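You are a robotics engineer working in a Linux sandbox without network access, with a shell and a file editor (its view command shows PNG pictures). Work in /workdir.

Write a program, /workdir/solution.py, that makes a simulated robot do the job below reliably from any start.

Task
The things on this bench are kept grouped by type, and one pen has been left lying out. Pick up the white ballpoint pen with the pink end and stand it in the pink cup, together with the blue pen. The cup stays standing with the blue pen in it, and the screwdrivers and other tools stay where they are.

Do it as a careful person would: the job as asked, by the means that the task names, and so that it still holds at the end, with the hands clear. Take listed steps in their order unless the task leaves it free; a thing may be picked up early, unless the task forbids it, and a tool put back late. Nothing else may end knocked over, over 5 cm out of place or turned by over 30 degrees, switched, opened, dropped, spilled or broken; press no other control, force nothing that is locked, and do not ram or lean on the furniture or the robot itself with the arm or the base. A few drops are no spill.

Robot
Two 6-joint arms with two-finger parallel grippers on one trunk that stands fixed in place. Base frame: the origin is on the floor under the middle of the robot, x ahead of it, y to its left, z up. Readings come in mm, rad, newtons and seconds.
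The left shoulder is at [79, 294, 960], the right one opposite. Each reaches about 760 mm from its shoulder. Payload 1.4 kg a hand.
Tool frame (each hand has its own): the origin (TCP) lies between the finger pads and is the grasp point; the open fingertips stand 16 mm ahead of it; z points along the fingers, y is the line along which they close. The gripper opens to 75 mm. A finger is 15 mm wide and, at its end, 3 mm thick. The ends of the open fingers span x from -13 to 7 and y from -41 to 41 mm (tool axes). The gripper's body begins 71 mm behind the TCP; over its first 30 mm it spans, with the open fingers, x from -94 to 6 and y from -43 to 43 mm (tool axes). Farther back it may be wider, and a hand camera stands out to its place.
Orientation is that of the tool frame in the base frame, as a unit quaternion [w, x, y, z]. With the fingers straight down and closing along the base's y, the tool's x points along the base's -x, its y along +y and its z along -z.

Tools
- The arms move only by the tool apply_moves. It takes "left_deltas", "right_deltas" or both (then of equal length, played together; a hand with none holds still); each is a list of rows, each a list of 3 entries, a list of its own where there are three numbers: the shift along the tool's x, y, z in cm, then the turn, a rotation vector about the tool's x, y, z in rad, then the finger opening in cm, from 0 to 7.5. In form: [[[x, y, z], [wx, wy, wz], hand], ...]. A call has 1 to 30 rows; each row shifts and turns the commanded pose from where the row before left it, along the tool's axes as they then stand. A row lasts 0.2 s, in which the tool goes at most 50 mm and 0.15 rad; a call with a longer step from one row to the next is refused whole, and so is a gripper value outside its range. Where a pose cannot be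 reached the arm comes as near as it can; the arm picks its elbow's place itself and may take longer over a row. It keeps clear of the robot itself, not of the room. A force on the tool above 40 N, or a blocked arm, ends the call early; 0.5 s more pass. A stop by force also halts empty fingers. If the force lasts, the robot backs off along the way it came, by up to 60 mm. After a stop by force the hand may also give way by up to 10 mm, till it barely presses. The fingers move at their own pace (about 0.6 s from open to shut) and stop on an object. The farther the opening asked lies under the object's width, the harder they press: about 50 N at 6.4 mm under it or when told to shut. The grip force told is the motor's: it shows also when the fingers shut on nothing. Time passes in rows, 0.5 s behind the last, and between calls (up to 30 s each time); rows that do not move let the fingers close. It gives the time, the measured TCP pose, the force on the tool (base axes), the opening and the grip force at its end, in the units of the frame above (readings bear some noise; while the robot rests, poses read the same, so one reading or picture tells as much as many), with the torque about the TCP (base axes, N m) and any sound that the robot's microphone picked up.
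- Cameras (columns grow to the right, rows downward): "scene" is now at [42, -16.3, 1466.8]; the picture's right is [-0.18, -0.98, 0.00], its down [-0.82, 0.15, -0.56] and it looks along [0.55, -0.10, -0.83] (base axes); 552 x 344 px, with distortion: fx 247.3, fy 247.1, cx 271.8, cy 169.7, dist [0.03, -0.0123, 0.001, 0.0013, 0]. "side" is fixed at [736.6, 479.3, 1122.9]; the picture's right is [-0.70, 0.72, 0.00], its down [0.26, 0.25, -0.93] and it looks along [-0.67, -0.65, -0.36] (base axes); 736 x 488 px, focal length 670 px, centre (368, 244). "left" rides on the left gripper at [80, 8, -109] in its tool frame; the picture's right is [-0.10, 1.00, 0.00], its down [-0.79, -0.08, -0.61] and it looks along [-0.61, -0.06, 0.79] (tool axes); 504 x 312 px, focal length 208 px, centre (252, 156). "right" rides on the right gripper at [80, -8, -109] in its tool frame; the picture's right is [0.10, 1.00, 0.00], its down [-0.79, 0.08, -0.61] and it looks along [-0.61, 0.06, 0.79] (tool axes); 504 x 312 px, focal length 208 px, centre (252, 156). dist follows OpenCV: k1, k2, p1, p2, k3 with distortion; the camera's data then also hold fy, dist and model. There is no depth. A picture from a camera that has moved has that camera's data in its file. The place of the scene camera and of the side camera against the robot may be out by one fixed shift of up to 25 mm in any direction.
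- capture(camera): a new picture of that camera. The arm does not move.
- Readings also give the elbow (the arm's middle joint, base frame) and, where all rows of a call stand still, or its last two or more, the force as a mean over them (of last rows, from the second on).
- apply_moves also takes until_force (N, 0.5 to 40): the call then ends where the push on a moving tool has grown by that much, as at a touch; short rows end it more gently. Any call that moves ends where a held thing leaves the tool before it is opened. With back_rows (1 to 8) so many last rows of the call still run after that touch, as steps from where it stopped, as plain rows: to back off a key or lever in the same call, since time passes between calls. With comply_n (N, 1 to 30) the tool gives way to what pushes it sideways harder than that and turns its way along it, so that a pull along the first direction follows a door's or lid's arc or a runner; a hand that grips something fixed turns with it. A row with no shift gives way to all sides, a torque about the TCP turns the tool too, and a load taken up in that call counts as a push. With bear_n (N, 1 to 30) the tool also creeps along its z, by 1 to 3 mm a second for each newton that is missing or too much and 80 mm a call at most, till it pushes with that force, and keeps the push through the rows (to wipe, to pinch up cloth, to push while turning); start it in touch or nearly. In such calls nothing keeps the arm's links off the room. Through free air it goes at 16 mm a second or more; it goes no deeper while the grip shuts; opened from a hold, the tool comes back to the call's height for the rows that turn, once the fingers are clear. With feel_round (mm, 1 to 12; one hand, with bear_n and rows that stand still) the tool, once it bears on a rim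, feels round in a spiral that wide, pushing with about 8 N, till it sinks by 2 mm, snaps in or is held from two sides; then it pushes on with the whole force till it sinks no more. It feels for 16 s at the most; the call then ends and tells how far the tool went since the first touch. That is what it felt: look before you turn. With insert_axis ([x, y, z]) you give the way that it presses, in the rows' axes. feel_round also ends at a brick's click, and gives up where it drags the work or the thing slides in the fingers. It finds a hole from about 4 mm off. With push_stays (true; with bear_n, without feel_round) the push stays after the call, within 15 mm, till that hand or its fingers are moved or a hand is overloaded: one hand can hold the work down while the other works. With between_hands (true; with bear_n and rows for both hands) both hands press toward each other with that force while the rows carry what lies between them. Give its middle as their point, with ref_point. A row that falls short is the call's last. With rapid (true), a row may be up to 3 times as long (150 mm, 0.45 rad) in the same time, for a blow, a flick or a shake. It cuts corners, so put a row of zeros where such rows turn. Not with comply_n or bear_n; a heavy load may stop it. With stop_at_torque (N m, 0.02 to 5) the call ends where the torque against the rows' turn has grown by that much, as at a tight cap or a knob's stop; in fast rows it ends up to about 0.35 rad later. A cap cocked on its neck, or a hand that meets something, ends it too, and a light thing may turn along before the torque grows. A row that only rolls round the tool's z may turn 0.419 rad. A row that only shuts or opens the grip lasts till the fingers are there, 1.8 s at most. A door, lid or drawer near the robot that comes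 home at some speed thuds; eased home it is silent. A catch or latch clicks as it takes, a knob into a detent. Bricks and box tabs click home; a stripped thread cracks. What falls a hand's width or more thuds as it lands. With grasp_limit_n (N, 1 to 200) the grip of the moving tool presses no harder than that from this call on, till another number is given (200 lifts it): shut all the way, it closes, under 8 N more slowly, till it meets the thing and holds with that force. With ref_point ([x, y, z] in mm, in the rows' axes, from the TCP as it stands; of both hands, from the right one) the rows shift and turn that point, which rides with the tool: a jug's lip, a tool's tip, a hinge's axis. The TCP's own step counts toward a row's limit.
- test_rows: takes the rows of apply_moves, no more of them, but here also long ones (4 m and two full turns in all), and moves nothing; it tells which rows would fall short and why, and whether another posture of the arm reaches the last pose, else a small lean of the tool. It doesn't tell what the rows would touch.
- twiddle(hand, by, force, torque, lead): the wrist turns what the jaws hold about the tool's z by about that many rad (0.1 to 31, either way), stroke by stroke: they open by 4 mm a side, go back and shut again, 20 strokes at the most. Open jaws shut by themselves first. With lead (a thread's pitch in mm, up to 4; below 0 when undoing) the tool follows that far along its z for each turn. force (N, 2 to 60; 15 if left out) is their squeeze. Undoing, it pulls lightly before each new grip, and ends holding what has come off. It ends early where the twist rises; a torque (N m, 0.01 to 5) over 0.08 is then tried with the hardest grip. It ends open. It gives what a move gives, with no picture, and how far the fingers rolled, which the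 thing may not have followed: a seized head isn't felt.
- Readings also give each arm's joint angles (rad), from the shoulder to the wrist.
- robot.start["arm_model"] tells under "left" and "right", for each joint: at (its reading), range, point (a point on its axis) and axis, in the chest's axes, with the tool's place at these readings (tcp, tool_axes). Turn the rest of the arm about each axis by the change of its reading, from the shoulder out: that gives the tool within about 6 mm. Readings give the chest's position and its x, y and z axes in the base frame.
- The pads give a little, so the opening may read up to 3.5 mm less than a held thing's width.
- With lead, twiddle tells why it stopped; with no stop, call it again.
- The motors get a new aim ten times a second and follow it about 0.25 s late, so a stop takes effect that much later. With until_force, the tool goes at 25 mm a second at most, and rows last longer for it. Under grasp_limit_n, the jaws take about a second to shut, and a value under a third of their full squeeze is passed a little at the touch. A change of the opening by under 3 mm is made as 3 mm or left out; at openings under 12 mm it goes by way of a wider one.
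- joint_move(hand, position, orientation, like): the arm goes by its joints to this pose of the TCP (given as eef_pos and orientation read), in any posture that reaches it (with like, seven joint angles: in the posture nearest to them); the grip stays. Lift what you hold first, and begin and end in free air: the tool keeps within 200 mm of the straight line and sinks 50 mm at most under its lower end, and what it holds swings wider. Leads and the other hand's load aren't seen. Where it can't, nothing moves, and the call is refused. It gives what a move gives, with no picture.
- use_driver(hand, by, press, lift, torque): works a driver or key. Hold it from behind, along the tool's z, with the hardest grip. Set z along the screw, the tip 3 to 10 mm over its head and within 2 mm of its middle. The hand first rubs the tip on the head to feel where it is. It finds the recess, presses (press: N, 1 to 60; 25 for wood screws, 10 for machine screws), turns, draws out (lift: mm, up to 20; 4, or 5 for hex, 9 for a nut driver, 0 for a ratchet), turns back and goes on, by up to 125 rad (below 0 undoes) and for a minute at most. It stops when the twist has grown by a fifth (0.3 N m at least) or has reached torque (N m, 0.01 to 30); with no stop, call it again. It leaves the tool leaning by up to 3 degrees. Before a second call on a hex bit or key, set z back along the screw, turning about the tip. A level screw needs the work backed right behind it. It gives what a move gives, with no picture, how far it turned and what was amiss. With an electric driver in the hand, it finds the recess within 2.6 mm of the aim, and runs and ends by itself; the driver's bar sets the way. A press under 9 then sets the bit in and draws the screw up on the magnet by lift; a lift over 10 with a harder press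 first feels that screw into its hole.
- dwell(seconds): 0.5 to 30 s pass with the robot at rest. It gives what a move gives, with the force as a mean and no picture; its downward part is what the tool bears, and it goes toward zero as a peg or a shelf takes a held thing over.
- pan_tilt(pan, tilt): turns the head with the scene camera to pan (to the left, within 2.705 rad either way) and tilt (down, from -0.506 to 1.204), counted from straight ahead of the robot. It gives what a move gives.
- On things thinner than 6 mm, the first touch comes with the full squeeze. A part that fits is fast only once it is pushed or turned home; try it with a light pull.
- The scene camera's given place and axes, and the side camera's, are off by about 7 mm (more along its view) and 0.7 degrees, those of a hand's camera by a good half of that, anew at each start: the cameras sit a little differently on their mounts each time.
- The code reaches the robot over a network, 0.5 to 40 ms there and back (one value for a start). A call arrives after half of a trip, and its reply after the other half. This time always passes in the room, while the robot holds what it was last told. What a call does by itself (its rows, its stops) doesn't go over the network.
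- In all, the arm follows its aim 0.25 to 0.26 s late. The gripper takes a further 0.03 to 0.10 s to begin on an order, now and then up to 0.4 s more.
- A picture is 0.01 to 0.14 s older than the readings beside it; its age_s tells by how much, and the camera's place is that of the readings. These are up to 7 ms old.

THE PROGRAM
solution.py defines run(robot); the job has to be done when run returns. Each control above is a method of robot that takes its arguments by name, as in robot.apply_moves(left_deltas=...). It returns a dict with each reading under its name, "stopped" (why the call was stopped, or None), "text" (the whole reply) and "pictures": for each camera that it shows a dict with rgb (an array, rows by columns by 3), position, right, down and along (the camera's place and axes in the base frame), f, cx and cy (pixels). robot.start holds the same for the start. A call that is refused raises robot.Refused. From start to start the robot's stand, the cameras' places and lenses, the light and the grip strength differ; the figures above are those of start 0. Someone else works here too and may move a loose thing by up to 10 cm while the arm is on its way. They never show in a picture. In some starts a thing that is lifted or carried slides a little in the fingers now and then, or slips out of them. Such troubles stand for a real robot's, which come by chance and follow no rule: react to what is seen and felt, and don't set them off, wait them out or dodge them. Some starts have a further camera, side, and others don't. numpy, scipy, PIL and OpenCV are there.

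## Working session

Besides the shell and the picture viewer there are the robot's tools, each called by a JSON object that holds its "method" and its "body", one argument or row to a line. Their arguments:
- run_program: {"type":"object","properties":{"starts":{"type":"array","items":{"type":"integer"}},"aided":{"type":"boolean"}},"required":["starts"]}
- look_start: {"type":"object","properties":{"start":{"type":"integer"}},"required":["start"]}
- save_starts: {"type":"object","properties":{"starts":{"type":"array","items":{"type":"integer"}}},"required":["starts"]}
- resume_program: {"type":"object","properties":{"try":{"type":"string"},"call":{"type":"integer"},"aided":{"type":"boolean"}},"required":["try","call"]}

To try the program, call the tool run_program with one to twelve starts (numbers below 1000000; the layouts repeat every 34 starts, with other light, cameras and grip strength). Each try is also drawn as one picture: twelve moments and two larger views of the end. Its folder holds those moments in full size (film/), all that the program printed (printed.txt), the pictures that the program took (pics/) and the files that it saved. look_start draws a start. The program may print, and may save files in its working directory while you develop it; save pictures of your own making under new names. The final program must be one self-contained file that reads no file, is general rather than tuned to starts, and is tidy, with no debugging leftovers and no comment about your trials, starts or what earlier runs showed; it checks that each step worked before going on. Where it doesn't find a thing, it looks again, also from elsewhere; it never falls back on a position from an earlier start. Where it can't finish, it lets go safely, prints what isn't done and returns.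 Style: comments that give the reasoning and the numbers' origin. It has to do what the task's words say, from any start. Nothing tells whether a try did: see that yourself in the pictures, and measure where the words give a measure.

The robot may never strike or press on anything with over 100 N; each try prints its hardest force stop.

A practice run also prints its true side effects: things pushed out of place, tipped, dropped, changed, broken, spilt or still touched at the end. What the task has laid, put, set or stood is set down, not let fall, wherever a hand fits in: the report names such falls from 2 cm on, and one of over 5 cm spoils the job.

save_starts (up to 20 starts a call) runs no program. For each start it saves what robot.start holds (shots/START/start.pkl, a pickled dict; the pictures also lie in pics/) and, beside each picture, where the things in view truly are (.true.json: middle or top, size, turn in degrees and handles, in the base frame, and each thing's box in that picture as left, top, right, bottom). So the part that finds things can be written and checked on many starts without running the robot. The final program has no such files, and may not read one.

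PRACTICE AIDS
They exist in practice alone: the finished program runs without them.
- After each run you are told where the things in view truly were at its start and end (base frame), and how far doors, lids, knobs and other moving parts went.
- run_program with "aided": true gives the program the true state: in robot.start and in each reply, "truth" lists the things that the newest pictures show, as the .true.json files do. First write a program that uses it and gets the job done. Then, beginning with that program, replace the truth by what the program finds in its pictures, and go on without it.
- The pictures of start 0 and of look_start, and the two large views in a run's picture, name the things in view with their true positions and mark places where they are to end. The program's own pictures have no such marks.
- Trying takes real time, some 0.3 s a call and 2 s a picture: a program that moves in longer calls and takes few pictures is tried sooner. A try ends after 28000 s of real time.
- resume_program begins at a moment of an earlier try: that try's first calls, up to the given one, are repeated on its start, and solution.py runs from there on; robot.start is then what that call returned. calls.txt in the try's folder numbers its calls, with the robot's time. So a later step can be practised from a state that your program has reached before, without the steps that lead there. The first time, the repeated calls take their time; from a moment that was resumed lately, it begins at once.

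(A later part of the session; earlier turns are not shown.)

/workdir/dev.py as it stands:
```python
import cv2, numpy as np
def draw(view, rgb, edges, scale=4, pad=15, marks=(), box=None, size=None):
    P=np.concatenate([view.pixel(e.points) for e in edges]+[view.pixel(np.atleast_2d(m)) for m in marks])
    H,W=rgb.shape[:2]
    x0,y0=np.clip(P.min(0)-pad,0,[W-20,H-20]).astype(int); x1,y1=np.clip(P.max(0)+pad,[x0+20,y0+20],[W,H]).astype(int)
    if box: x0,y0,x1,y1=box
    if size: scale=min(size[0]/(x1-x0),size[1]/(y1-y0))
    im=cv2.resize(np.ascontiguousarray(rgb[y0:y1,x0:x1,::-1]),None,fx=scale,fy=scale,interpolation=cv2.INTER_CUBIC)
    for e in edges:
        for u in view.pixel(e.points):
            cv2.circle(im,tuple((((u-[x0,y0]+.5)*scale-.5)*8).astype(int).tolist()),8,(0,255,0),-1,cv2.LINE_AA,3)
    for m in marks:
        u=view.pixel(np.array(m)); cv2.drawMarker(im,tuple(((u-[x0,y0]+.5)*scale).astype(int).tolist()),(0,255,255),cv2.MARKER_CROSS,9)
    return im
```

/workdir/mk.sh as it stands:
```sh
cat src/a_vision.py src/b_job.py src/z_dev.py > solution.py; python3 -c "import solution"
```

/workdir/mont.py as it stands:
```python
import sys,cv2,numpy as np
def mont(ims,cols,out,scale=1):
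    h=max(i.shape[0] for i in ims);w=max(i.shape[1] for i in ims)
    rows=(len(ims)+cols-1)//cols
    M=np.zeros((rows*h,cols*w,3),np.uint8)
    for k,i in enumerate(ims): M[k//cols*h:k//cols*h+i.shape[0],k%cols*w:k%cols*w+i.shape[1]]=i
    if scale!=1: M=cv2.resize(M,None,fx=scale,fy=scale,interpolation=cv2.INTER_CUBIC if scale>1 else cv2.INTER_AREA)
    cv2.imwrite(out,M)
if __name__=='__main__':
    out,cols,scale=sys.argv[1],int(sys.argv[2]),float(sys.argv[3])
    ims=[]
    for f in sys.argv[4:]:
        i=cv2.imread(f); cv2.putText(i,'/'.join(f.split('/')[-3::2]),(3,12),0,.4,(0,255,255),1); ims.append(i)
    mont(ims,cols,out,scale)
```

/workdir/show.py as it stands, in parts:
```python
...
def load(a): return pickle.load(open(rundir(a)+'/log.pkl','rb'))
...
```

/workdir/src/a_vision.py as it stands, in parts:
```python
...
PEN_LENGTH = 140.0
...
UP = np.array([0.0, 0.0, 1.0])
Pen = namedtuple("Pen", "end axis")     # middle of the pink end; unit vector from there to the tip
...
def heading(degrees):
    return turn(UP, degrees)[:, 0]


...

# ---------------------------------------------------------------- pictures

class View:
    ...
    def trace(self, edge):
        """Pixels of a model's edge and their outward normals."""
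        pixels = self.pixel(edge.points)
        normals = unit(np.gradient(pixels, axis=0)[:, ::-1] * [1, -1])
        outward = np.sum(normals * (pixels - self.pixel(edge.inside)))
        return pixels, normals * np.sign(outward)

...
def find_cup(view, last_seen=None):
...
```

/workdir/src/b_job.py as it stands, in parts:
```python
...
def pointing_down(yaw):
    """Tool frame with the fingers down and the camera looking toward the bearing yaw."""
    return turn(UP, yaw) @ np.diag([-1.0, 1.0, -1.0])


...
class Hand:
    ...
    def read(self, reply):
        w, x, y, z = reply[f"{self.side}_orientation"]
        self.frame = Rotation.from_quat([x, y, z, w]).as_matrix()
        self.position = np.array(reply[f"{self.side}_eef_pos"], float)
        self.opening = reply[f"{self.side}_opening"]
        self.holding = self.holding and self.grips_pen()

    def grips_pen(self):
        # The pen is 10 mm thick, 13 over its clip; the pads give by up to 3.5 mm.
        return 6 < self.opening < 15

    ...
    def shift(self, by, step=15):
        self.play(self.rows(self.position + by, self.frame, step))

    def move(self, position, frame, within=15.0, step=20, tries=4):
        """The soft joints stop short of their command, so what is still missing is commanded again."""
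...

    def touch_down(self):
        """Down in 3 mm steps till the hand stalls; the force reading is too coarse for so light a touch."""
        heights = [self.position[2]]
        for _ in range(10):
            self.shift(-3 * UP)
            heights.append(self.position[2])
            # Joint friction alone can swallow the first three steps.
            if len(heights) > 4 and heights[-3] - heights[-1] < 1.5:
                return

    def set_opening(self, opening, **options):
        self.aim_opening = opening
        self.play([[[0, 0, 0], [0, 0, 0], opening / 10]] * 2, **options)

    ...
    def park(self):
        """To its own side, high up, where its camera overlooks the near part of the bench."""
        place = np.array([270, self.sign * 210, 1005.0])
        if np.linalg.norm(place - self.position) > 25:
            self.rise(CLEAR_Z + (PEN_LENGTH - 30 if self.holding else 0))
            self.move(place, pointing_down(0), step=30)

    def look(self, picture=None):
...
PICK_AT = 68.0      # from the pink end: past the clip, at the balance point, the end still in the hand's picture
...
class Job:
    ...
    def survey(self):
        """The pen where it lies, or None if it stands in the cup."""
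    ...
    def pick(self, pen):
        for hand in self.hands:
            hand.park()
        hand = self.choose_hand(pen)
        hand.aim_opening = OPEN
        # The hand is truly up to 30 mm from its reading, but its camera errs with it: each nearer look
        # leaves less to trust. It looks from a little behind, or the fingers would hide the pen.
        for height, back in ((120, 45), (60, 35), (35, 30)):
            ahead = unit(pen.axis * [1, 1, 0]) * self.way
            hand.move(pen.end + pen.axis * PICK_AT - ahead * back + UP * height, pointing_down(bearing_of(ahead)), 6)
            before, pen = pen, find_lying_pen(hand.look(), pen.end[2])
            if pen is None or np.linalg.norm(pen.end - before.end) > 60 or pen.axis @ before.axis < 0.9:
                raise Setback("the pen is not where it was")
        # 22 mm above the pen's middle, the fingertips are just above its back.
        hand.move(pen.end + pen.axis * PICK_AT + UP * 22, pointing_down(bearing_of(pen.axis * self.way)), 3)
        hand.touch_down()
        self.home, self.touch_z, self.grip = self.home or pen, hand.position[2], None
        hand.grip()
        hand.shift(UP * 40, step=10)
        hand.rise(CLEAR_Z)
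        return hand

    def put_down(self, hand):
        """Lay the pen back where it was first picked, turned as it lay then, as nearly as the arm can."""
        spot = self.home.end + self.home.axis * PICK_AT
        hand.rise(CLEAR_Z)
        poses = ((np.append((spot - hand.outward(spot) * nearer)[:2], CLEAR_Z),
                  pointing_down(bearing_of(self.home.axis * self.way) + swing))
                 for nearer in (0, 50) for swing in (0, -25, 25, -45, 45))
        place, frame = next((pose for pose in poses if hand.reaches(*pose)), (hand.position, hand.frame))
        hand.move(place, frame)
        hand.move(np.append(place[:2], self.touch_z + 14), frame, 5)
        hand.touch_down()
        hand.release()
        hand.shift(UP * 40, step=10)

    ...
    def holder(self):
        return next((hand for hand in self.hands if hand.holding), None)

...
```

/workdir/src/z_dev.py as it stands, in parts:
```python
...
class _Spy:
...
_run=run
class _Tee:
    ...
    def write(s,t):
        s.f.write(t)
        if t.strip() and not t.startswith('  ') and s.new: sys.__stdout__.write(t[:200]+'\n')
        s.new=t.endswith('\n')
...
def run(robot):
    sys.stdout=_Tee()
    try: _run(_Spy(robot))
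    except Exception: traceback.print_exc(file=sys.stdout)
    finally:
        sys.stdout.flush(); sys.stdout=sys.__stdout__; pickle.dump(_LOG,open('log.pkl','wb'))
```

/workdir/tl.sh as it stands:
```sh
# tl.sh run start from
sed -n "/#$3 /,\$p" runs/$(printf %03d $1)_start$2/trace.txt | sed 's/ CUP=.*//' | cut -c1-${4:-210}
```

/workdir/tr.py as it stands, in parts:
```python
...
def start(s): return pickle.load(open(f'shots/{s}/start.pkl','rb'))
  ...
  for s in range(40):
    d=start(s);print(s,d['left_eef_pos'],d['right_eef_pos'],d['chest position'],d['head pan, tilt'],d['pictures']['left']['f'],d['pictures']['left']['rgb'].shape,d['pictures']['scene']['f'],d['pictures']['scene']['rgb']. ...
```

```bash
cd /workdir; sed -n '/== pick/,/== survey/p' runs/013_start19/trace.txt | head -48 | sed 's/ CUP=.*//' | cut -c1-130 | grep -v "test\|mount"; echo; sed -n '/== measure_grip/,/== recover/p' runs/013_start5/trace.txt | head -30| sed 's/ CUP=.*//' | cut -c1-150 | grep -v test; python3 show.py 13s19:0,1,2 13s5:10,11,12,13,14,15,16
```

```text
  == pick
  #1 t2.9 r n4 [271.4, -208.1, 1003.5] F[4.3, 3.4, 2.6] op74.9 
  #2 t3.8 l n2 [271.5, 208.9, 1005.9] F[3.3, -2.1, 0.8] op74.9 
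  #7 t6.3 r n10 [257.3, -47.6, 898.6] F[-2.7, -4.1, -1.0] op33.7 
  #8 CAP0 right PEN=[301.0, -57.0, 768.0]/-90.0/90
   > find_lying_pen end [231.0, -39.5, 768.1] axis [0.999, -0.015, 0.042] tip [370.9, -41.6, 773.9]
  #9 t8.3 r n4 [268.6, -35.7, 834.4] F[0.8, 0.1, 1.5] op33.7 
  #10 t9.1 r n1 [263.9, -41.3, 828.8] F[0.4, 1.2, 1.9] op33.7 
  #11 CAP1 right PEN=[301.0, -57.0, 768.0]/-90.0/90
   > find_lying_pen end [229.2, -42.7, 770.1] axis [1.0, -0.017, 0.025] tip [369.2, -45.0, 773.5]
  #12 t10.7 r n2 [265.5, -41.1, 809.1] F[-2.1, -0.7, 1.9] op33.7 
  #13 CAP2 right PEN=[301.0, -57.0, 768.0]/-90.0/90
   > find_lying_pen end [229.0, -43.7, 770.8] axis [1.0, -0.017, 0.02] tip [369.0, -46.1, 773.7]
  #14 t12.4 r n2 [292.9, -49.7, 791.5] F[-3.7, -2.0, 0.1] op33.7 
  #15 t13.2 r n1 [300.3, -42.7, 794.1] F[3.3, 1.5, -1.4] op33.7 
  #16 t14.0 r n1 [296.0, -46.9, 790.7] F[3.4, 2.5, -0.5] op33.7 
  #17 t14.7 r n1 [295.0, -47.9, 791.0] F[-2.2, -1.4, -0.9] op33.7 
  #18 t15.4 r n1 [296.3, -45.8, 790.6] F[1.3, -0.1, -1.0] op33.7 
  #19 t16.1 r n1 [297.8, -44.0, 790.2] F[0.5, 0.6, 0.9] op33.7 
  #20 t16.8 r n1 [299.0, -43.4, 789.8] F[0.6, -0.2, 1.7] op33.7 
  #21 t17.6 r n1 [300.0, -42.3, 789.2] F[2.2, 0.4, 1.3] op33.7 
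  #22 t19.9 r n2 [300.7, -39.5, 790.8] F[0.0, 0.0, 2.7] op0.0 
Setback: the right fingers shut to 0.0 mm, not on the pen.
  == recover
  #23 t21.0 r n2 [299.9, -40.7, 788.7] F[-1.2, -0.3, 0.7] op34.0 
  #24 t22.3 r n4 [293.0, -46.3, 838.5] F[-0.1, -0.8, -2.5] op34.0 
  #25 t23.8 r n5 [293.6, -46.7, 899.4] F[-0.8, -1.4, -2.8] op34.0 
  #26 t25.8 r n7 [270.8, -205.6, 1005.0] F[1.6, 1.1, 0.5] op34.0 
  == survey
  == pick
  #32 t29.8 r n11 [265.2, -43.2, 901.4] F[-3.8, -4.7, -0.7] op34.0 
  #33 t30.5 r n1 [265.2, -36.5, 892.8] F[-3.0, -3.8, -1.1] op34.0 
  #34 CAP4 right PEN=[300.0, -52.0, 768.0]/-90.0/90
   > find_lying_pen end [231.0, -33.9, 765.6] axis [0.998, -0.015, 0.055] tip [370.8, -36.1, 773.3]
  #35 t32.7 r n4 [267.5, -30.7, 833.1] F[-2.9, -4.0, 1.4] op34.0 
  #36 t33.4 r n1 [265.3, -32.5, 829.3] F[-0.7, -0.1, 2.0] op34.0 

  == measure_grip
  #42 t41.9 l n14 [294.9, -21.6, 938.9] F[-0.9, 2.8, -1.8] op9.2 
  #43 CAP10 left PEN=[306.0, -40.0, 881.0]/-167.0/13
   > find_slide 0.5
   > find_held_pen end [296.3, -22.9, 951.4] axis [0.125, -0.213, -0.969] tip [313.8, -52.7, 815.7]
  #44 t43.4 l n5 [278.8, 1.2, 1000.2] F[-0.3, 1.2, -5.1] op9.2 
   grip Pen(end=array([ -7.16374789,   0.27840438, -10.45421045]), axis=array([ 0.19970703, -0.00823682,  0.97982103]))
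  == insert
  #46 t45.3 l n7 [266.7, 131.1, 1025.7] F[2.4, -3.6, 3.3] op9.2 
  #47 CAP11 left PEN=[276.0, 120.0, 965.0]/-152.0/7
   > find_cup rim [356.6, 98.8, 816.6] axis [0.026, -0.0, 1.0]
   > find_blue_pen [-0.5, 0.87, 0.0] 0.63
  #49 t46.6 l n3 [314.6, 117.0, 1011.9] F[-4.1, 2.2, -2.4] op9.2 
  #50 t48.8 l n8 [333.7, 113.0, 975.4] F[-1.6, -0.4, 1.4] op9.2 
  #51 t49.7 l n2 [329.4, 112.1, 970.6] F[0.1, -0.3, 1.3] op9.2 
  #52 CAP12 left PEN=[339.0, 105.0, 909.0]/-147.0/4
   > find_slide 2.5
   > find_cup rim [356.5, 99.3, 819.9] axis [0.032, 0.004, 0.999]
Setback: the pen slid in the fingers.
  == recover
  == measure_grip
  #58 t56.7 l n12 [294.6, -19.8, 1026.9] F[-0.4, 1.9, -0.2] op9.2 
  #59 t58.2 l n5 [298.6, -23.3, 937.7] F[2.2, -3.3, 2.4] op9.2 
  #60 CAP14 left PEN=[305.0, -35.0, 875.0]/-166.0/5
   > find_slide 2.0
   > find_held_pen end [301.6, -27.7, 948.2] axis [0.053, -0.066, -0.996] tip [309.0, -37.0, 808.7]
```

View /workdir/v/a.png

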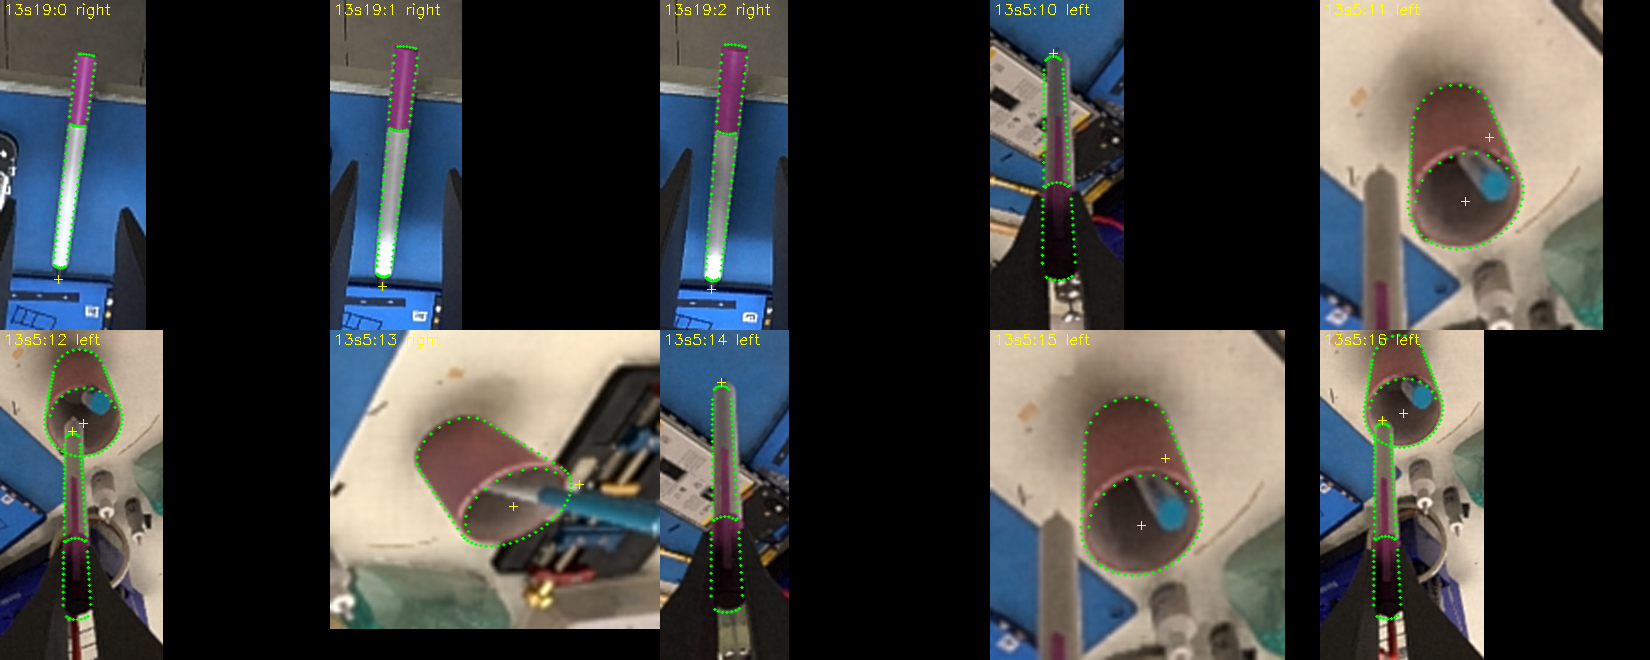

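```bash
cd /workdir; sh tl.sh 13 19 37 120 | grep -v "test\|mount" | head -22; cat > t14.py <<'E'
import glob,re,sys,numpy as np
for d in sorted(sum((glob.glob(f'runs/{int(a):03d}_*') for a in sys.argv[1:]),[])):
    t=open(d+'/trace.txt').read()
    for part in t.split('== pick')[1:3]:
        L=part.split('\n'); 
        idx=[i for i,l in enumerate(L) if 'find_lying_pen end' in l]
        if len(idx)<3: continue
        m=re.search(r'end \[(.*?)\] axis \[(.*?)\]',L[idx[2]]); e=np.fromstring(m[1],sep=',');a=np.fromstring(m[2],sep=','); z0=(e+68*a)[2]
        o=[]
        for l in L[idx[2]+1:]:
            m=re.search(r' n(\d+) \[(.*?)\] F\[(.*?)\] op(\S+)',l)
            if not m: break
            if float(m[4])<20: o.append('op'+m[4]); break
            o.append(f"{np.fromstring(m[2],sep=',')[2]-z0:.1f}({np.fromstring(m[3],sep=',')[2]:.0f})")
        print(d[5:].replace('_start','s'),*o)
E
python3 t14.py 11 12 13
```

```text
  #37 CAP5 right PEN=[300.0, -52.0, 768.0]/-90.0/90
   > find_lying_pen end [228.0, -36.5, 770.5] axis [1.0, -0.017, 0.01] tip [367.9, -38.9, 772.0]
  #38 t35.0 r n2 [264.4, -38.1, 806.2] F[-0.3, 0.5, 1.3] op34.0 
  #39 CAP6 right PEN=[300.0, -52.0, 768.0]/-90.0/90
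   > find_lying_pen end [228.5, -38.5, 772.3] axis [1.0, -0.022, 0.006] tip [368.5, -41.5, 773.2]
  #40 t36.7 r n2 [294.3, -42.5, 790.3] F[0.1, 0.3, 1.1] op34.0 
  #41 t37.5 r n1 [295.5, -41.0, 793.7] F[-4.0, -3.0, -0.2] op34.0 
  #42 t38.2 r n1 [296.6, -40.5, 792.1] F[-2.5, -0.7, 1.3] op34.0 
  #43 t38.9 r n1 [298.0, -39.9, 790.9] F[-1.9, 0.5, 2.0] op34.0 
  #44 t39.6 r n1 [298.3, -39.6, 788.2] F[-1.8, -0.7, 1.5] op34.0 
  #45 t40.3 r n1 [298.8, -38.9, 785.6] F[2.1, 3.5, 1.6] op34.0 
  #46 t41.0 r n1 [298.2, -39.8, 782.9] F[-0.1, -0.5, 2.1] op34.0 
  #47 t41.8 r n1 [298.2, -39.1, 781.5] F[-1.8, -1.1, 2.0] op34.0 
  #48 t42.5 r n1 [298.5, -39.1, 781.3] F[-0.6, 1.6, 3.0] op34.0 
  #49 t43.2 r n1 [298.4, -39.1, 781.0] F[-2.8, -1.5, 6.0] op34.0 
  #50 t45.3 r n2 [299.7, -31.9, 780.9] F[-1.1, -0.5, 4.2] op9.2 
  #51 t46.6 r n4 [293.4, -41.0, 804.4] F[-0.1, 0.5, -2.3] op9.2 
  #52 t48.6 r n7 [291.9, -42.2, 900.7] F[0.1, -0.4, -2.2] op9.2 
  == hand_over
  #53 t51.5 r n12 [300.2, -39.7, 890.5] F[4.7, 1.6, -0.3] op9.2 
  #54 CAP7 right PEN=[298.0, -36.0, 876.0]/-102.0/58
   > find_slide -3.0
012s12 20.5(1) 20.5(1) 18.9(1) 17.5(3) 15.5(2) 11.8(0) 9.4(3) 9.1(5) 8.9(6) op9.0
012s14 21.0(1) 18.5(0) 16.0(1) 14.3(1) 11.0(2) 10.1(4) 10.1(5) op8.8
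012s15 20.1(2) 17.4(1) 14.2(1) 11.6(2) 9.8(2) 9.2(2) 8.8(5) op9.0
012s16 20.5(1) 21.2(-1) 18.7(1) 16.5(0) 14.4(2) 11.0(1) 10.0(4) 9.9(5) op9.5
012s5 23.0(0) 20.6(1) 18.6(2) 16.6(2) 13.2(2) 9.4(2) 6.9(2) 3.8(3) 0.6(1) -1.2(1) -2.1(3) op8.8
012s5 20.3(0) 21.5(0) 20.4(2) 17.2(0) 15.0(1) 13.4(2) 10.6(2) 8.5(4) 8.3(4) 8.0(7) op8.8
012s6 19.3(1) 20.6(1) 19.6(3) 17.4(1) 15.4(2) 12.4(4) 10.0(1) 9.7(4) 9.6(6) op8.7
013s17 22.2(1) 19.4(1) 17.4(2) 14.7(2) 14.7(4) 14.4(6) op9.0
013s18 20.9(1) 20.6(0) 17.4(1) 15.5(1) 13.0(1) 12.5(4) 12.3(5) op8.9
013s19 19.3(0) 21.9(-1) 18.5(-0) 18.8(-1) 18.4(-1) 18.0(1) 17.6(2) 17.0(1) op0.0
013s19 17.6(1) 21.0(-0) 19.4(1) 18.2(2) 15.5(2) 12.9(2) 10.2(2) 8.8(2) 8.6(3) 8.3(6) op9.2
013s20 20.3(0) 21.3(-0) 20.4(2) 17.8(1) 15.5(3) 12.4(1) 12.0(4) 11.8(5) op9.1
013s21 23.9(2) 21.5(1) 18.5(1) 16.7(2) 13.9(2) 13.7(4) 13.5(6) op9.0
013s22 19.9(2) 21.8(2) 18.7(2) 16.8(0) 14.7(2) 14.5(4) 14.3(4) op8.8
013s23 19.9(1) 21.0(0) 18.4(0) 16.6(3) 13.9(1) 11.6(2) 10.6(3) 10.3(5) op9.1
013s24 20.8(2) 18.3(2) 15.3(1) 13.2(1) 12.9(2) 12.7(4) op9.0
013s25 21.4(1) 19.5(0) 17.8(1) 14.5(2) 12.6(2) 12.6(4) 12.4(5) op8.9
013s5 22.5(-0) 19.3(1) 16.9(1) 14.4(1) 13.7(2) 13.4(6) op8.8
```

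```bash
cd /workdir; python3 - <<'E'
p='src/b_job.py'; s=open(p).read()
old=s[s.index('    def touch_down'):s.index('    def set_opening')]
new='''    def touch_down(self):
        """Down in 3 mm steps till the hand stalls; the force reading alone is too coarse for so light a touch."""
        heights = [self.position[2]] * 2
        for _ in range(13):
            self.shift(-3 * UP)
            heights.append(self.position[2])
            # Joint friction reads as about 2 N, and can stall the hand for the first 12 mm of command.
            under_way = heights[0] - heights[-1] > 4
            if heights[-3] - heights[-1] < 1.5 and self.lift_force > (3 if under_way else 8):
                return

'''
s=s.replace(old,new)
s=s.replace('''        self.holding = self.holding and self.grips_pen()
''','''        self.lift_force = reply[f"{self.side}_ft_force"][2]
        self.holding = self.holding and self.grips_pen()
''')
s=s.replace('''        self.home, self.touch_z, self.grip = self.home or pen, hand.position[2], None
''','''        self.touch_z, self.grip = hand.position[2], None
        # Tip away from the robot is the way round that the right hand can pick.
        self.home = self.home or (pen if pen.axis[0] > 0 else Pen(pen.end + pen.axis * PEN_LENGTH, -pen.axis))
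''')
s=s.replace('"""Lay the pen back where it was first picked, turned as it lay then, as nearly as the arm can."""','"""Lay the pen back where it was first picked, tip away from the robot as nearly as the arm can."""')
open(p,'w').write(s)
E
cat > src/y_scen.py <<'E'

# ======== development scenarios (not part of the final program)
def _fresh(robot):
    r=robot.apply_moves(left_deltas=[[[0,0,0],[0,0,0],7.5]]*3,right_deltas=[[[0,0,0],[0,0,0],7.5]]*3)
    st=dict(r); st['pictures']={k:robot.capture(camera=k)['pictures'][k] for k in('right','left','scene')}
    robot.start=st
def move_pen(robot,dx,dy,yaw):
    job=Job(robot); pen=job.survey(); hand=job.pick(pen)
    spot=job.home.end+job.home.axis*PICK_AT+[dx,dy,0]
    job.home=Pen(spot-heading(yaw)*PICK_AT,heading(yaw)); job.put_down(hand)
    for h in job.hands: h.park()
    _fresh(robot)
def move_cup(robot,dx,dy):
    job=Job(robot); job.survey()
    for h in job.hands: h.park()
    h=job.hands[1]; h.aim_opening=75; fr=pointing_down(-60)
    for z,b in((120,40),(70,0)):
        h.move(job.cup.rim+UP*z-heading(-60)*b,fr,4); job.cup=find_cup(h.look()) or job.cup
    h.move(job.cup.rim-UP*2+heading(-60)*4,fr,3,step=8)
    h.set_opening(0,grasp_limit_n=8); p=h.position.copy()
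    h.move(p+UP*12,fr,5); h.move(p+UP*12+[dx,dy,0],fr,5,step=8); h.touch_down(); h.set_opening(75,grasp_limit_n=200); h.shift(UP*90,step=10); h.park()
    _fresh(robot)
_DROPS=[]
def inject(robot,r):
    _CUR['k']=_CUR.get('k',0)+1
    if not _DROPS or not _CUR.get('armed'): return
    step,cond=_DROPS[0]; job=_CUR['job']; h=job.holder()
    if _CUR['step']==step and h and cond(_CUR['k'],h,r):
        _DROPS.pop(0); print('  INJECTED DROP')
        robot.apply_moves(**{h.side+'_deltas':[[[0,0,0],[0,0,0],1.6]]*3})
        return robot.apply_moves(**{h.side+'_deltas':[[[0,0,0],[0,0,0],0]]*3})
def scenario(robot):
    key=tuple(robot.start['right_eef_pos'])
    for k,(n,code) in _SCEN.items():
        if np.allclose(k,key,atol=.6):
            print('Scenario',n,code); exec(code,globals(),{'robot':robot})
    print('  PRELUDE OVER'); _CUR['armed']=True
E
cat > mks.py <<'E'
# build with scenarios: python3 mks.py start "code" start "code" ...
import sys,pickle
a=sys.argv[1:]; S={}
for n,c in zip(a[::2],a[1::2]): S[tuple(pickle.load(open(f'shots/{n}/start.pkl','rb'))['right_eef_pos'])]=(n,c)
z=open('src/z_dev.py').read().replace("try: _run(_Spy(robot))","try: sp=_Spy(robot); scenario(sp); _run(sp)")
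open('solution.py','w').write(open('src/a_vision.py').read()+open('src/b_job.py').read()+open('src/y_scen.py').read()+f'_SCEN={S!r}\n'+z)
E
python3 - <<'E'
import pickle
for s in range(26,40): 
    d=pickle.load(open(f'/workdir/shots/{s}/start.pkl','rb')); print(s,d['right_eef_pos'],end='; ')
E
python3 mks.py 26 "move_pen(robot,0,85,10)" 27 "move_pen(robot,-5,50,-85)" 28 "move_pen(robot,-5,50,90)" 29 "move_cup(robot,-60,-70)" 30 "_DROPS.append(('hand_over',lambda k,h,r:k==3))" 31 "_DROPS.append(('measure_grip',lambda k,h,r:k==1))"; python3 -c "import solution"
```

```text
26 [312.3, -114.5, 955.8]; 27 [259.8, -79.1, 988.3]; 28 [306.2, -129.5, 1006.9]; 29 [302.3, -139.8, 1005.2]; 30 [312.7, -112.9, 955.8]; 31 [305.7, -134.8, 955.9]; 32 [305.5, -133.7, 956.1]; 33 [308.4, -120.9, 955.4]; 34 [268.5, -41.9, 955.5]; 35 [339.5, -199.0, 955.5]; 36 [306.8, -128.5, 955.8]; 37 [266.8, -65.6, 996.2]; 38 [350.0, -184.1, 955.7]; 39 [255.3, -89.7, 1015.6]; 
```

{"method": "run_program", "body": {
  "starts": [26,27,28,29,30,31],
  "aided": true
}}

```text
start 26: the program ran to its end; ended at 140 s after 136 calls; force stops 0; side effects: none; picture: runs/014_start26/film.png
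truly, at the start (base frame, mm): ballpoint pen middle [301.0, -57.0, 768.0], turned -90.0 degrees; cup top [360.0, 100.0, 764.0], turned -90.0 degrees; gel pen middle [354.0, 113.0, 815.0], turned -96.0 degrees; pen cup middle [360.0, 100.0, 790.0], turned -90.0 degrees; ribbon cable middle [339.0, -133.0, 774.0], turned -99.0 degrees; phone battery middle [344.0, -136.0, 773.0], turned -99.0 degrees; speaker module middle [282.0, -126.0, 771.0], turned -99.0 degrees; opened phone middle [351.0, -137.0, 772.0], turned -99.0 degrees; repair mat middle [351.0, -124.0, 761.0], turned -88.0 degrees; near holder jaw middle [334.0, 200.0, 776.0], slid to 0.0 (shut -18.0, open 18.0); near clamp screw middle [286.0, 193.0, 772.0], turned to -0.0 degrees (shut -3240.0, open 3240.0); board cover middle [406.0, -146.0, 779.0], turned -99.0 degrees; glue tube middle [503.0, -105.0, 867.0], turned -90.0 degrees; dropper cap middle [448.0, 57.0, 809.0], turned -90.0 degrees; phone back cover middle [412.0, -94.0, 767.0], turned -87.0 degrees; cross screwdriver middle [503.0, -168.0, 849.0], turned -90.0 degrees
truly, at the end (base frame, mm): ballpoint pen middle [342.0, 110.0, 826.0], turned 176.0 degrees; cup top [359.0, 100.0, 764.0], turned -91.0 degrees; temperature down key middle [293.0, -373.0, 868.0], slid to -0.0 (shut 0.0, open 2.0); gel pen middle [354.0, 113.0, 814.0], turned -91.0 degrees; temperature up key middle [283.0, -395.0, 868.0], slid to -0.0 (shut 0.0, open 2.0); near clamp screw middle [286.0, 193.0, 772.0], turned to -0.0 degrees (shut -3240.0, open 3240.0); near holder jaw middle [334.0, 200.0, 776.0], slid to 0.0 (shut -18.0, open 18.0); leg of the blue tweezers middle [286.0, -243.0, 768.0], turned to -0.0 degrees (shut 0.0, open 4.0); air flow dial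 middle [283.0, -382.0, 834.0], turned to 120.0 degrees (shut 0.0, open 240.0); tweezers middle [294.0, -237.0, 768.0], turned -123.0 degrees; speaker module middle [282.0, -127.0, 771.0], turned -99.0 degrees; ribbon cable middle [339.0, -134.0, 774.0], turned -99.0 degrees; warm preset key middle [270.0, -424.0, 868.0], slid to -0.0 (shut 0.0, open 2.0); phone battery middle [344.0, -136.0, 773.0], turned -99.0 degrees; precision screwdriver middle [376.0, -231.0, 768.0], turned -90.0 degrees; pen cup middle [359.0, 100.0, 790.0], turned -91.0 degrees
truly, parts that move: near holder jaw slides from -18 (shut) to 18 (open) mm: 0 at the start, 0 to 0 on the way, 0 at the end; near clamp screw turns from -3240 (shut) to 3240 (open) degrees: -0 at the start, -0 to -0 on the way, -0 at the end; far holder jaw slides from -18 (shut) to 18 (open) mm: 0 at the start, 0 to 0 on the way, 0 at the end; leg of the blue tweezers turns from 0 (shut) to 4 (open) degrees: -0 at the start, -0 to -0 on the way, -0 at the end; air flow dial turns from 0 (shut) to 240 (open) degrees: 120 at the start, 120 to 120 on the way, 120 at the end; temperature down key slides from 0 (shut) to 2 (open) mm: -0 at the start, -0 to -0 on the way, -0 at the end; temperature up key slides from 0 (shut) to 2 (open) mm: -0 at the start, -0 to -0 on the way, -0 at the end; warm preset key slides from 0 (shut) to 2 (open) mm: -0 at the start, -0 to -0 on the way, -0 at the end
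Scenario
Setback: the left arm did not get to its aim.
Setback: the left arm did not get to its aim.
Done: the white pen stands in the cup with the blue pen.

start 27: the program ran to its end; ended at 100 s after 111 calls; force stops 0; side effects: none; picture: runs/014_start27/film.png
truly, at the start (base frame, mm): ballpoint pen middle [301.0, -57.0, 768.0], turned -90.0 degrees; cup top [360.0, 100.0, 764.0], turned -90.0 degrees; gel pen middle [354.0, 113.0, 815.0], turned -96.0 degrees; far holder jaw middle [403.0, 208.0, 776.0], slid to 0.0 (shut -18.0, open 18.0); near holder jaw middle [334.0, 200.0, 776.0], slid to 0.0 (shut -18.0, open 18.0); board holder middle [368.0, 215.0, 770.0], turned -83.0 degrees; pen cup middle [360.0, 100.0, 790.0], turned -90.0 degrees; far clamp screw middle [452.0, 215.0, 772.0], turned to 0.0 degrees (shut -3240.0, open 3240.0); near clamp screw middle [286.0, 193.0, 772.0], turned to -0.0 degrees (shut -3240.0, open 3240.0); sim adapter box middle [482.0, 277.0, 776.0], turned -74.0 degrees; dropper cap middle [448.0, 57.0, 809.0], turned -90.0 degrees; speaker module middle [282.0, -126.0, 771.0], turned -99.0 degrees; tissue middle [553.0, 168.0, 824.0], its own corners [[500.0, 148.0, 766.0], [471.0, 179.0, 837.0], [601.0, 229.0, 848.0], [638.0, 155.0, 813.0]], 61% lying open; ribbon cable middle [339.0, -133.0, 774.0], turned -99.0 degrees; dropper cap middle [495.0, 63.0, 811.0], turned -90.0 degrees; phone battery middle [344.0, -136.0, 773.0], turned -99.0 degrees
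truly, at the end (base frame, mm): ballpoint pen middle [343.0, 109.0, 826.0], turned 84.0 degrees; cup top [360.0, 100.0, 764.0], turned -90.0 degrees; temperature down key middle [293.0, -373.0, 868.0], slid to -0.0 (shut 0.0, open 2.0); gel pen middle [355.0, 113.0, 815.0], turned -94.0 degrees; near clamp screw middle [286.0, 193.0, 772.0], turned to -0.0 degrees (shut -3240.0, open 3240.0); temperature up key middle [283.0, -395.0, 868.0], slid to -0.0 (shut 0.0, open 2.0); near holder jaw middle [334.0, 200.0, 776.0], slid to 0.0 (shut -18.0, open 18.0); leg of the blue tweezers middle [286.0, -242.0, 768.0], turned to -0.0 degrees (shut 0.0, open 4.0); tweezers middle [294.0, -236.0, 768.0], turned -123.0 degrees; air flow dial middle [283.0, -382.0, 834.0], turned to 120.0 degrees (shut 0.0, open 240.0); speaker module middle [282.0, -126.0, 771.0], turned -99.0 degrees; ribbon cable middle [339.0, -133.0, 774.0], turned -99.0 degrees; phone battery middle [344.0, -136.0, 773.0], turned -99.0 degrees; board holder middle [368.0, 215.0, 770.0], turned -83.0 degrees; warm preset key middle [270.0, -424.0, 868.0], slid to -0.0 (shut 0.0, open 2.0); precision screwdriver middle [376.0, -231.0, 768.0], turned -90.0 degrees
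truly, parts that move: far holder jaw slides from -18 (shut) to 18 (open) mm: 0 at the start, 0 to 0 on the way, 0 at the end; near holder jaw slides from -18 (shut) to 18 (open) mm: 0 at the start, 0 to 0 on the way, 0 at the end; far clamp screw turns from -3240 (shut) to 3240 (open) degrees: 0 at the start, 0 to 0 on the way, 0 at the end; near clamp screw turns from -3240 (shut) to 3240 (open) degrees: -0 at the start, -0 to -0 on the way, -0 at the end; parts box lid turns from 0 (shut) to 175 (open) degrees: -0 at the start, -0 to -0 on the way, -0 at the end; leg of the blue tweezers turns from 0 (shut) to 4 (open) degrees: -0 at the start, -0 to -0 on the way, -0 at the end; air flow dial turns from 0 (shut) to 240 (open) degrees: 120 at the start, 120 to 120 on the way, 120 at the end; temperature down key slides from 0 (shut) to 2 (open) mm: -0 at the start, -0 to -0 on the way, -0 at the end
Scenario
Done: the white pen stands in the cup with the blue pen.

start 28: the program ran to its end; ended at 464 s after 481 calls; force stops 0; side effects: none; picture: runs/014_start28/film.png
truly, at the start (base frame, mm): ballpoint pen middle [301.0, -57.0, 768.0], turned -90.0 degrees; cup top [360.0, 100.0, 764.0], turned -90.0 degrees; gel pen middle [354.0, 113.0, 815.0], turned -96.0 degrees; pen cup middle [360.0, 100.0, 790.0], turned -90.0 degrees; near clamp screw middle [286.0, 193.0, 772.0], turned to -0.0 degrees (shut -3240.0, open 3240.0); near holder jaw middle [334.0, 200.0, 776.0], slid to 0.0 (shut -18.0, open 18.0); dropper cap middle [448.0, 57.0, 809.0], turned -90.0 degrees; board holder middle [368.0, 215.0, 770.0], turned -83.0 degrees; far holder jaw middle [403.0, 208.0, 776.0], slid to 0.0 (shut -18.0, open 18.0); ribbon cable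 middle [339.0, -133.0, 774.0], turned -99.0 degrees; phone battery middle [344.0, -136.0, 773.0], turned -99.0 degrees; speaker module middle [282.0, -126.0, 771.0], turned -99.0 degrees; wire offcut middle [431.0, 108.0, 761.0], turned -90.0 degrees; opened phone middle [351.0, -137.0, 772.0], turned -99.0 degrees; glue remover bottle middle [448.0, 57.0, 779.0], turned -90.0 degrees; glue tube middle [503.0, -105.0, 867.0], turned -90.0 degrees
truly, at the end (base frame, mm): ballpoint pen middle [295.0, -9.0, 768.0], turned -179.0 degrees; cup top [360.0, 100.0, 764.0], turned -90.0 degrees; temperature down key middle [293.0, -373.0, 868.0], slid to -0.0 (shut 0.0, open 2.0); gel pen middle [354.0, 112.0, 815.0], turned -97.0 degrees; temperature up key middle [283.0, -395.0, 868.0], slid to -0.0 (shut 0.0, open 2.0); near clamp screw middle [286.0, 193.0, 772.0], turned to -0.0 degrees (shut -3240.0, open 3240.0); near holder jaw middle [334.0, 200.0, 776.0], slid to 0.0 (shut -18.0, open 18.0); leg of the blue tweezers middle [286.0, -242.0, 768.0], turned to -0.0 degrees (shut 0.0, open 4.0); tweezers middle [294.0, -237.0, 768.0], turned -123.0 degrees; air flow dial middle [283.0, -382.0, 834.0], turned to 120.0 degrees (shut 0.0, open 240.0); speaker module middle [282.0, -126.0, 771.0], turned -99.0 degrees; ribbon cable middle [338.0, -133.0, 774.0], turned -99.0 degrees; phone battery middle [343.0, -136.0, 773.0], turned -99.0 degrees; warm preset key middle [270.0, -424.0, 868.0], slid to -0.0 (shut 0.0, open 2.0); precision screwdriver middle [376.0, -231.0, 768.0], turned -90.0 degrees; volume key middle [358.0, -200.0, 764.0], turned -90.0 degrees
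truly, parts that move: near clamp screw turns from -3240 (shut) to 3240 (open) degrees: -0 at the start, -0 to -0 on the way, -0 at the end; near holder jaw slides from -18 (shut) to 18 (open) mm: 0 at the start, 0 to 0 on the way, 0 at the end; far holder jaw slides from -18 (shut) to 18 (open) mm: 0 at the start, 0 to 0 on the way, 0 at the end; temperature down key slides from 0 (shut) to 2 (open) mm: -0 at the start, -0 to -0 on the way, -0 at the end; leg of the blue tweezers turns from 0 (shut) to 4 (open) degrees: -0 at the start, -0 to -0 on the way, -0 at the end; air flow dial turns from 0 (shut) to 240 (open) degrees: 120 at the start, 120 to 120 on the way, 120 at the end; warm preset key slides from 0 (shut) to 2 (open) mm: -0 at the start, -0 to -0 on the way, -0 at the end; temperature up key slides from 0 (shut) to 2 (open) mm: -0 at the start, -0 to -0 on the way, -0 at the end
Scenario
Not done: the white pen was not seen to stand in the cup.

start 29: the program ran to its end; ended at 93 s after 92 calls; force stops 0; side effects: cup was pushed out of place; picture: runs/014_start29/film.png
truly, at the start (base frame, mm): ballpoint pen middle [301.0, -57.0, 768.0], turned -90.0 degrees; cup top [360.0, 100.0, 764.0], turned -90.0 degrees; gel pen middle [354.0, 113.0, 815.0], turned -96.0 degrees; pen cup middle [360.0, 100.0, 790.0], turned -90.0 degrees; near holder jaw middle [334.0, 200.0, 776.0], slid to 0.0 (shut -18.0, open 18.0); near clamp screw middle [286.0, 193.0, 772.0], turned to -0.0 degrees (shut -3240.0, open 3240.0); ribbon cable middle [339.0, -133.0, 774.0], turned -99.0 degrees; phone battery middle [344.0, -136.0, 773.0], turned -99.0 degrees; speaker module middle [282.0, -126.0, 771.0], turned -99.0 degrees; opened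 phone middle [351.0, -137.0, 772.0], turned -99.0 degrees; dropper cap middle [448.0, 57.0, 809.0], turned -90.0 degrees; glue tube middle [503.0, -105.0, 867.0], turned -90.0 degrees; repair mat middle [351.0, -124.0, 761.0], turned -88.0 degrees; board cover middle [406.0, -146.0, 779.0], turned -99.0 degrees; cross screwdriver middle [503.0, -168.0, 849.0], turned -90.0 degrees; far holder jaw middle [403.0, 208.0, 776.0], slid to 0.0 (shut -18.0, open 18.0)
truly, at the end (base frame, mm): ballpoint pen middle [288.0, 37.0, 834.0], turned -170.0 degrees; cup top [300.0, 21.0, 767.0], turned -88.0 degrees; temperature down key middle [293.0, -373.0, 868.0], slid to -0.0 (shut 0.0, open 2.0); temperature up key middle [283.0, -395.0, 868.0], slid to -0.0 (shut 0.0, open 2.0); near clamp screw middle [286.0, 193.0, 772.0], turned to -0.0 degrees (shut -3240.0, open 3240.0); near holder jaw middle [334.0, 200.0, 776.0], slid to 0.0 (shut -18.0, open 18.0); leg of the blue tweezers middle [286.0, -242.0, 768.0], turned to -0.0 degrees (shut 0.0, open 4.0); tweezers middle [294.0, -237.0, 768.0], turned -123.0 degrees; air flow dial middle [283.0, -382.0, 834.0], turned to 120.0 degrees (shut 0.0, open 240.0); speaker module middle [282.0, -126.0, 771.0], turned -99.0 degrees; ribbon cable middle [339.0, -133.0, 774.0], turned -99.0 degrees; phone battery middle [344.0, -136.0, 773.0], turned -99.0 degrees; warm preset key middle [270.0, -424.0, 868.0], slid to -0.0 (shut 0.0, open 2.0); precision screwdriver middle [376.0, -231.0, 768.0], turned -90.0 degrees; volume key middle [358.0, -200.0, 764.0], turned -90.0 degrees; opened phone middle [351.0, -137.0, 772.0], turned -99.0 degrees
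truly, parts that move: near holder jaw slides from -18 (shut) to 18 (open) mm: 0 at the start, 0 to 0 on the way, 0 at the end; near clamp screw turns from -3240 (shut) to 3240 (open) degrees: -0 at the start, -0 to -0 on the way, -0 at the end; far holder jaw slides from -18 (shut) to 18 (open) mm: 0 at the start, 0 to 0 on the way, 0 at the end; temperature down key slides from 0 (shut) to 2 (open) mm: -0 at the start, -0 to -0 on the way, -0 at the end; temperature up key slides from 0 (shut) to 2 (open) mm: -0 at the start, -0 to -0 on the way, -0 at the end; leg of the blue tweezers turns from 0 (shut) to 4 (open) degrees: -0 at the start, -0 to -0 on the way, -0 at the end; air flow dial turns from 0 (shut) to 240 (open) degrees: 120 at the start, 120 to 120 on the way, 120 at the end; warm preset key slides from 0 (shut) to 2 (open) mm: -0 at the start, -0 to -0 on the way, -0 at the end
Scenario
Done: the white pen stands in the cup with the blue pen.

start 30: the program ran to its end; ended at 112 s after 109 calls; force stops 0; side effects: none; picture: runs/014_start30/film.png
truly, at the start (base frame, mm): ballpoint pen middle [301.0, -57.0, 768.0], turned -90.0 degrees; cup top [360.0, 100.0, 764.0], turned -90.0 degrees; gel pen middle [354.0, 113.0, 815.0], turned -96.0 degrees; near holder jaw middle [334.0, 200.0, 776.0], slid to 0.0 (shut -18.0, open 18.0); ribbon cable middle [339.0, -133.0, 774.0], turned -99.0 degrees; phone battery middle [344.0, -136.0, 773.0], turned -99.0 degrees; speaker module middle [282.0, -126.0, 771.0], turned -99.0 degrees; near clamp screw middle [286.0, 193.0, 772.0], turned to -0.0 degrees (shut -3240.0, open 3240.0); opened phone middle [351.0, -137.0, 772.0], turned -99.0 degrees; board holder middle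 [368.0, 215.0, 770.0], turned -83.0 degrees; far holder jaw middle [403.0, 208.0, 776.0], slid to 0.0 (shut -18.0, open 18.0); repair mat middle [351.0, -124.0, 761.0], turned -88.0 degrees; pen cup middle [360.0, 100.0, 790.0], turned -90.0 degrees; board cover middle [406.0, -146.0, 779.0], turned -99.0 degrees; glue tube middle [503.0, -105.0, 867.0], turned -90.0 degrees; phone back cover middle [412.0, -94.0, 767.0], turned -87.0 degrees
truly, at the end (base frame, mm): ballpoint pen middle [342.0, 108.0, 826.0], turned 133.0 degrees; cup top [360.0, 100.0, 764.0], turned -90.0 degrees; temperature down key middle [293.0, -373.0, 868.0], slid to -0.0 (shut 0.0, open 2.0); gel pen middle [354.0, 112.0, 815.0], turned -98.0 degrees; temperature up key middle [283.0, -395.0, 868.0], slid to -0.0 (shut 0.0, open 2.0); near clamp screw middle [286.0, 193.0, 772.0], turned to -0.0 degrees (shut -3240.0, open 3240.0); near holder jaw middle [334.0, 200.0, 776.0], slid to 0.0 (shut -18.0, open 18.0); leg of the blue tweezers middle [286.0, -242.0, 768.0], turned to -0.0 degrees (shut 0.0, open 4.0); tweezers middle [294.0, -237.0, 768.0], turned -123.0 degrees; air flow dial middle [283.0, -382.0, 834.0], turned to 120.0 degrees (shut 0.0, open 240.0); speaker module middle [282.0, -126.0, 771.0], turned -99.0 degrees; ribbon cable middle [339.0, -133.0, 774.0], turned -99.0 degrees; phone battery middle [344.0, -136.0, 773.0], turned -99.0 degrees; warm preset key middle [270.0, -424.0, 868.0], slid to -0.0 (shut 0.0, open 2.0); precision screwdriver middle [376.0, -231.0, 768.0], turned -90.0 degrees; board holder middle [368.0, 215.0, 770.0], turned -83.0 degrees
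truly, parts that move: near holder jaw slides from -18 (shut) to 18 (open) mm: 0 at the start, 0 to 0 on the way, 0 at the end; near clamp screw turns from -3240 (shut) to 3240 (open) degrees: -0 at the start, -0 to -0 on the way, -0 at the end; far holder jaw slides from -18 (shut) to 18 (open) mm: 0 at the start, 0 to 0 on the way, 0 at the end; far clamp screw turns from -3240 (shut) to 3240 (open) degrees: 0 at the start, 0 to 0 on the way, 0 at the end; leg of the blue tweezers turns from 0 (shut) to 4 (open) degrees: -0 at the start, -0 to -0 on the way, -0 at the end; air flow dial turns from 0 (shut) to 240 (open) degrees: 120 at the start, 120 to 120 on the way, 120 at the end; temperature down key slides from 0 (shut) to 2 (open) mm: -0 at the start, -0 to -0 on the way, -0 at the end; temperature up key slides from 0 (shut) to 2 (open) mm: -0 at the start, -0 to -0 on the way, -0 at the end
Scenario
Setback: the pen slipped out of the fingers.
Done: the white pen stands in the cup with the blue pen.

start 31: the program ran to its end; ended at 225 s after 195 calls; force stops 0; side effects: none; picture: runs/014_start31/film.png
truly, at the start (base frame, mm): ballpoint pen middle [301.0, -57.0, 768.0], turned -90.0 degrees; cup top [360.0, 100.0, 764.0], turned -90.0 degrees; gel pen middle [354.0, 113.0, 815.0], turned -96.0 degrees; near holder jaw middle [334.0, 200.0, 776.0], slid to 0.0 (shut -18.0, open 18.0); ribbon cable middle [339.0, -133.0, 774.0], turned -99.0 degrees; phone battery middle [344.0, -136.0, 773.0], turned -99.0 degrees; speaker module middle [282.0, -126.0, 771.0], turned -99.0 degrees; opened phone middle [351.0, -137.0, 772.0], turned -99.0 degrees; near clamp screw middle [286.0, 193.0, 772.0], turned to -0.0 degrees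 (shut -3240.0, open 3240.0); far holder jaw middle [403.0, 208.0, 776.0], slid to 0.0 (shut -18.0, open 18.0); board holder middle [368.0, 215.0, 770.0], turned -83.0 degrees; repair mat middle [351.0, -124.0, 761.0], turned -88.0 degrees; pen cup middle [360.0, 100.0, 790.0], turned -90.0 degrees; board cover middle [406.0, -146.0, 779.0], turned -99.0 degrees; leg of the blue tweezers middle [286.0, -242.0, 768.0], turned to -0.0 degrees (shut 0.0, open 4.0); precision screwdriver middle [376.0, -231.0, 768.0], turned -90.0 degrees
truly, at the end (base frame, mm): ballpoint pen middle [184.0, 130.0, 51.0], turned 176.0 degrees; cup top [360.0, 100.0, 764.0], turned -90.0 degrees; temperature down key middle [293.0, -373.0, 868.0], slid to -0.0 (shut 0.0, open 2.0); gel pen middle [354.0, 113.0, 815.0], turned -96.0 degrees; temperature up key middle [283.0, -395.0, 868.0], slid to -0.0 (shut 0.0, open 2.0); near clamp screw middle [286.0, 193.0, 772.0], turned to -0.0 degrees (shut -3240.0, open 3240.0); near holder jaw middle [334.0, 200.0, 776.0], slid to 0.0 (shut -18.0, open 18.0); air flow dial middle [283.0, -382.0, 834.0], turned to 120.0 degrees (shut 0.0, open 240.0); leg of the blue tweezers middle [286.0, -242.0, 768.0], turned to -0.0 degrees (shut 0.0, open 4.0); tweezers middle [294.0, -237.0, 768.0], turned -123.0 degrees; warm preset key middle [270.0, -424.0, 868.0], slid to -0.0 (shut 0.0, open 2.0); speaker module middle [282.0, -126.0, 771.0], turned -99.0 degrees; ribbon cable middle [339.0, -133.0, 774.0], turned -99.0 degrees; phone battery middle [344.0, -136.0, 773.0], turned -99.0 degrees; precision screwdriver middle [376.0, -231.0, 768.0], turned -90.0 degrees; board holder middle [368.0, 215.0, 770.0], turned -83.0 degrees
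truly, parts that move: near holder jaw slides from -18 (shut) to 18 (open) mm: 0 at the start, 0 to 0 on the way, 0 at the end; near clamp screw turns from -3240 (shut) to 3240 (open) degrees: -0 at the start, -0 to -0 on the way, -0 at the end; far holder jaw slides from -18 (shut) to 18 (open) mm: 0 at the start, 0 to 0 on the way, 0 at the end; leg of the blue tweezers turns from 0 (shut) to 4 (open) degrees: -0 at the start, -0 to -0 on the way, -0 at the end; temperature down key slides from 0 (shut) to 2 (open) mm: -0 at the start, -0 to -0 on the way, -0 at the end; far clamp screw turns from -3240 (shut) to 3240 (open) degrees: 0 at the start, 0 to 0 on the way, 0 at the end; temperature up key slides from 0 (shut) to 2 (open) mm: -0 at the start, -0 to -0 on the way, -0 at the end; air flow dial turns from 0 (shut) to 240 (open) degrees: 120 at the start, 120 to 120 on the way, 120 at the end
Scenario
Setback: the pen slipped out of the fingers.
Setback: the pen lies out of reach.
Setback: the white pen was not found.
Setback: the white pen was not found.
Setback: the pen lies out of reach.
Setback: the white pen was not found.
Setback: the white pen was not found.
Setback: the white pen was not found.
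Setback: the pen lies out of reach.
Setback: the pen lies out of reach.
Not done: the white pen was not seen to stand in the cup.
```

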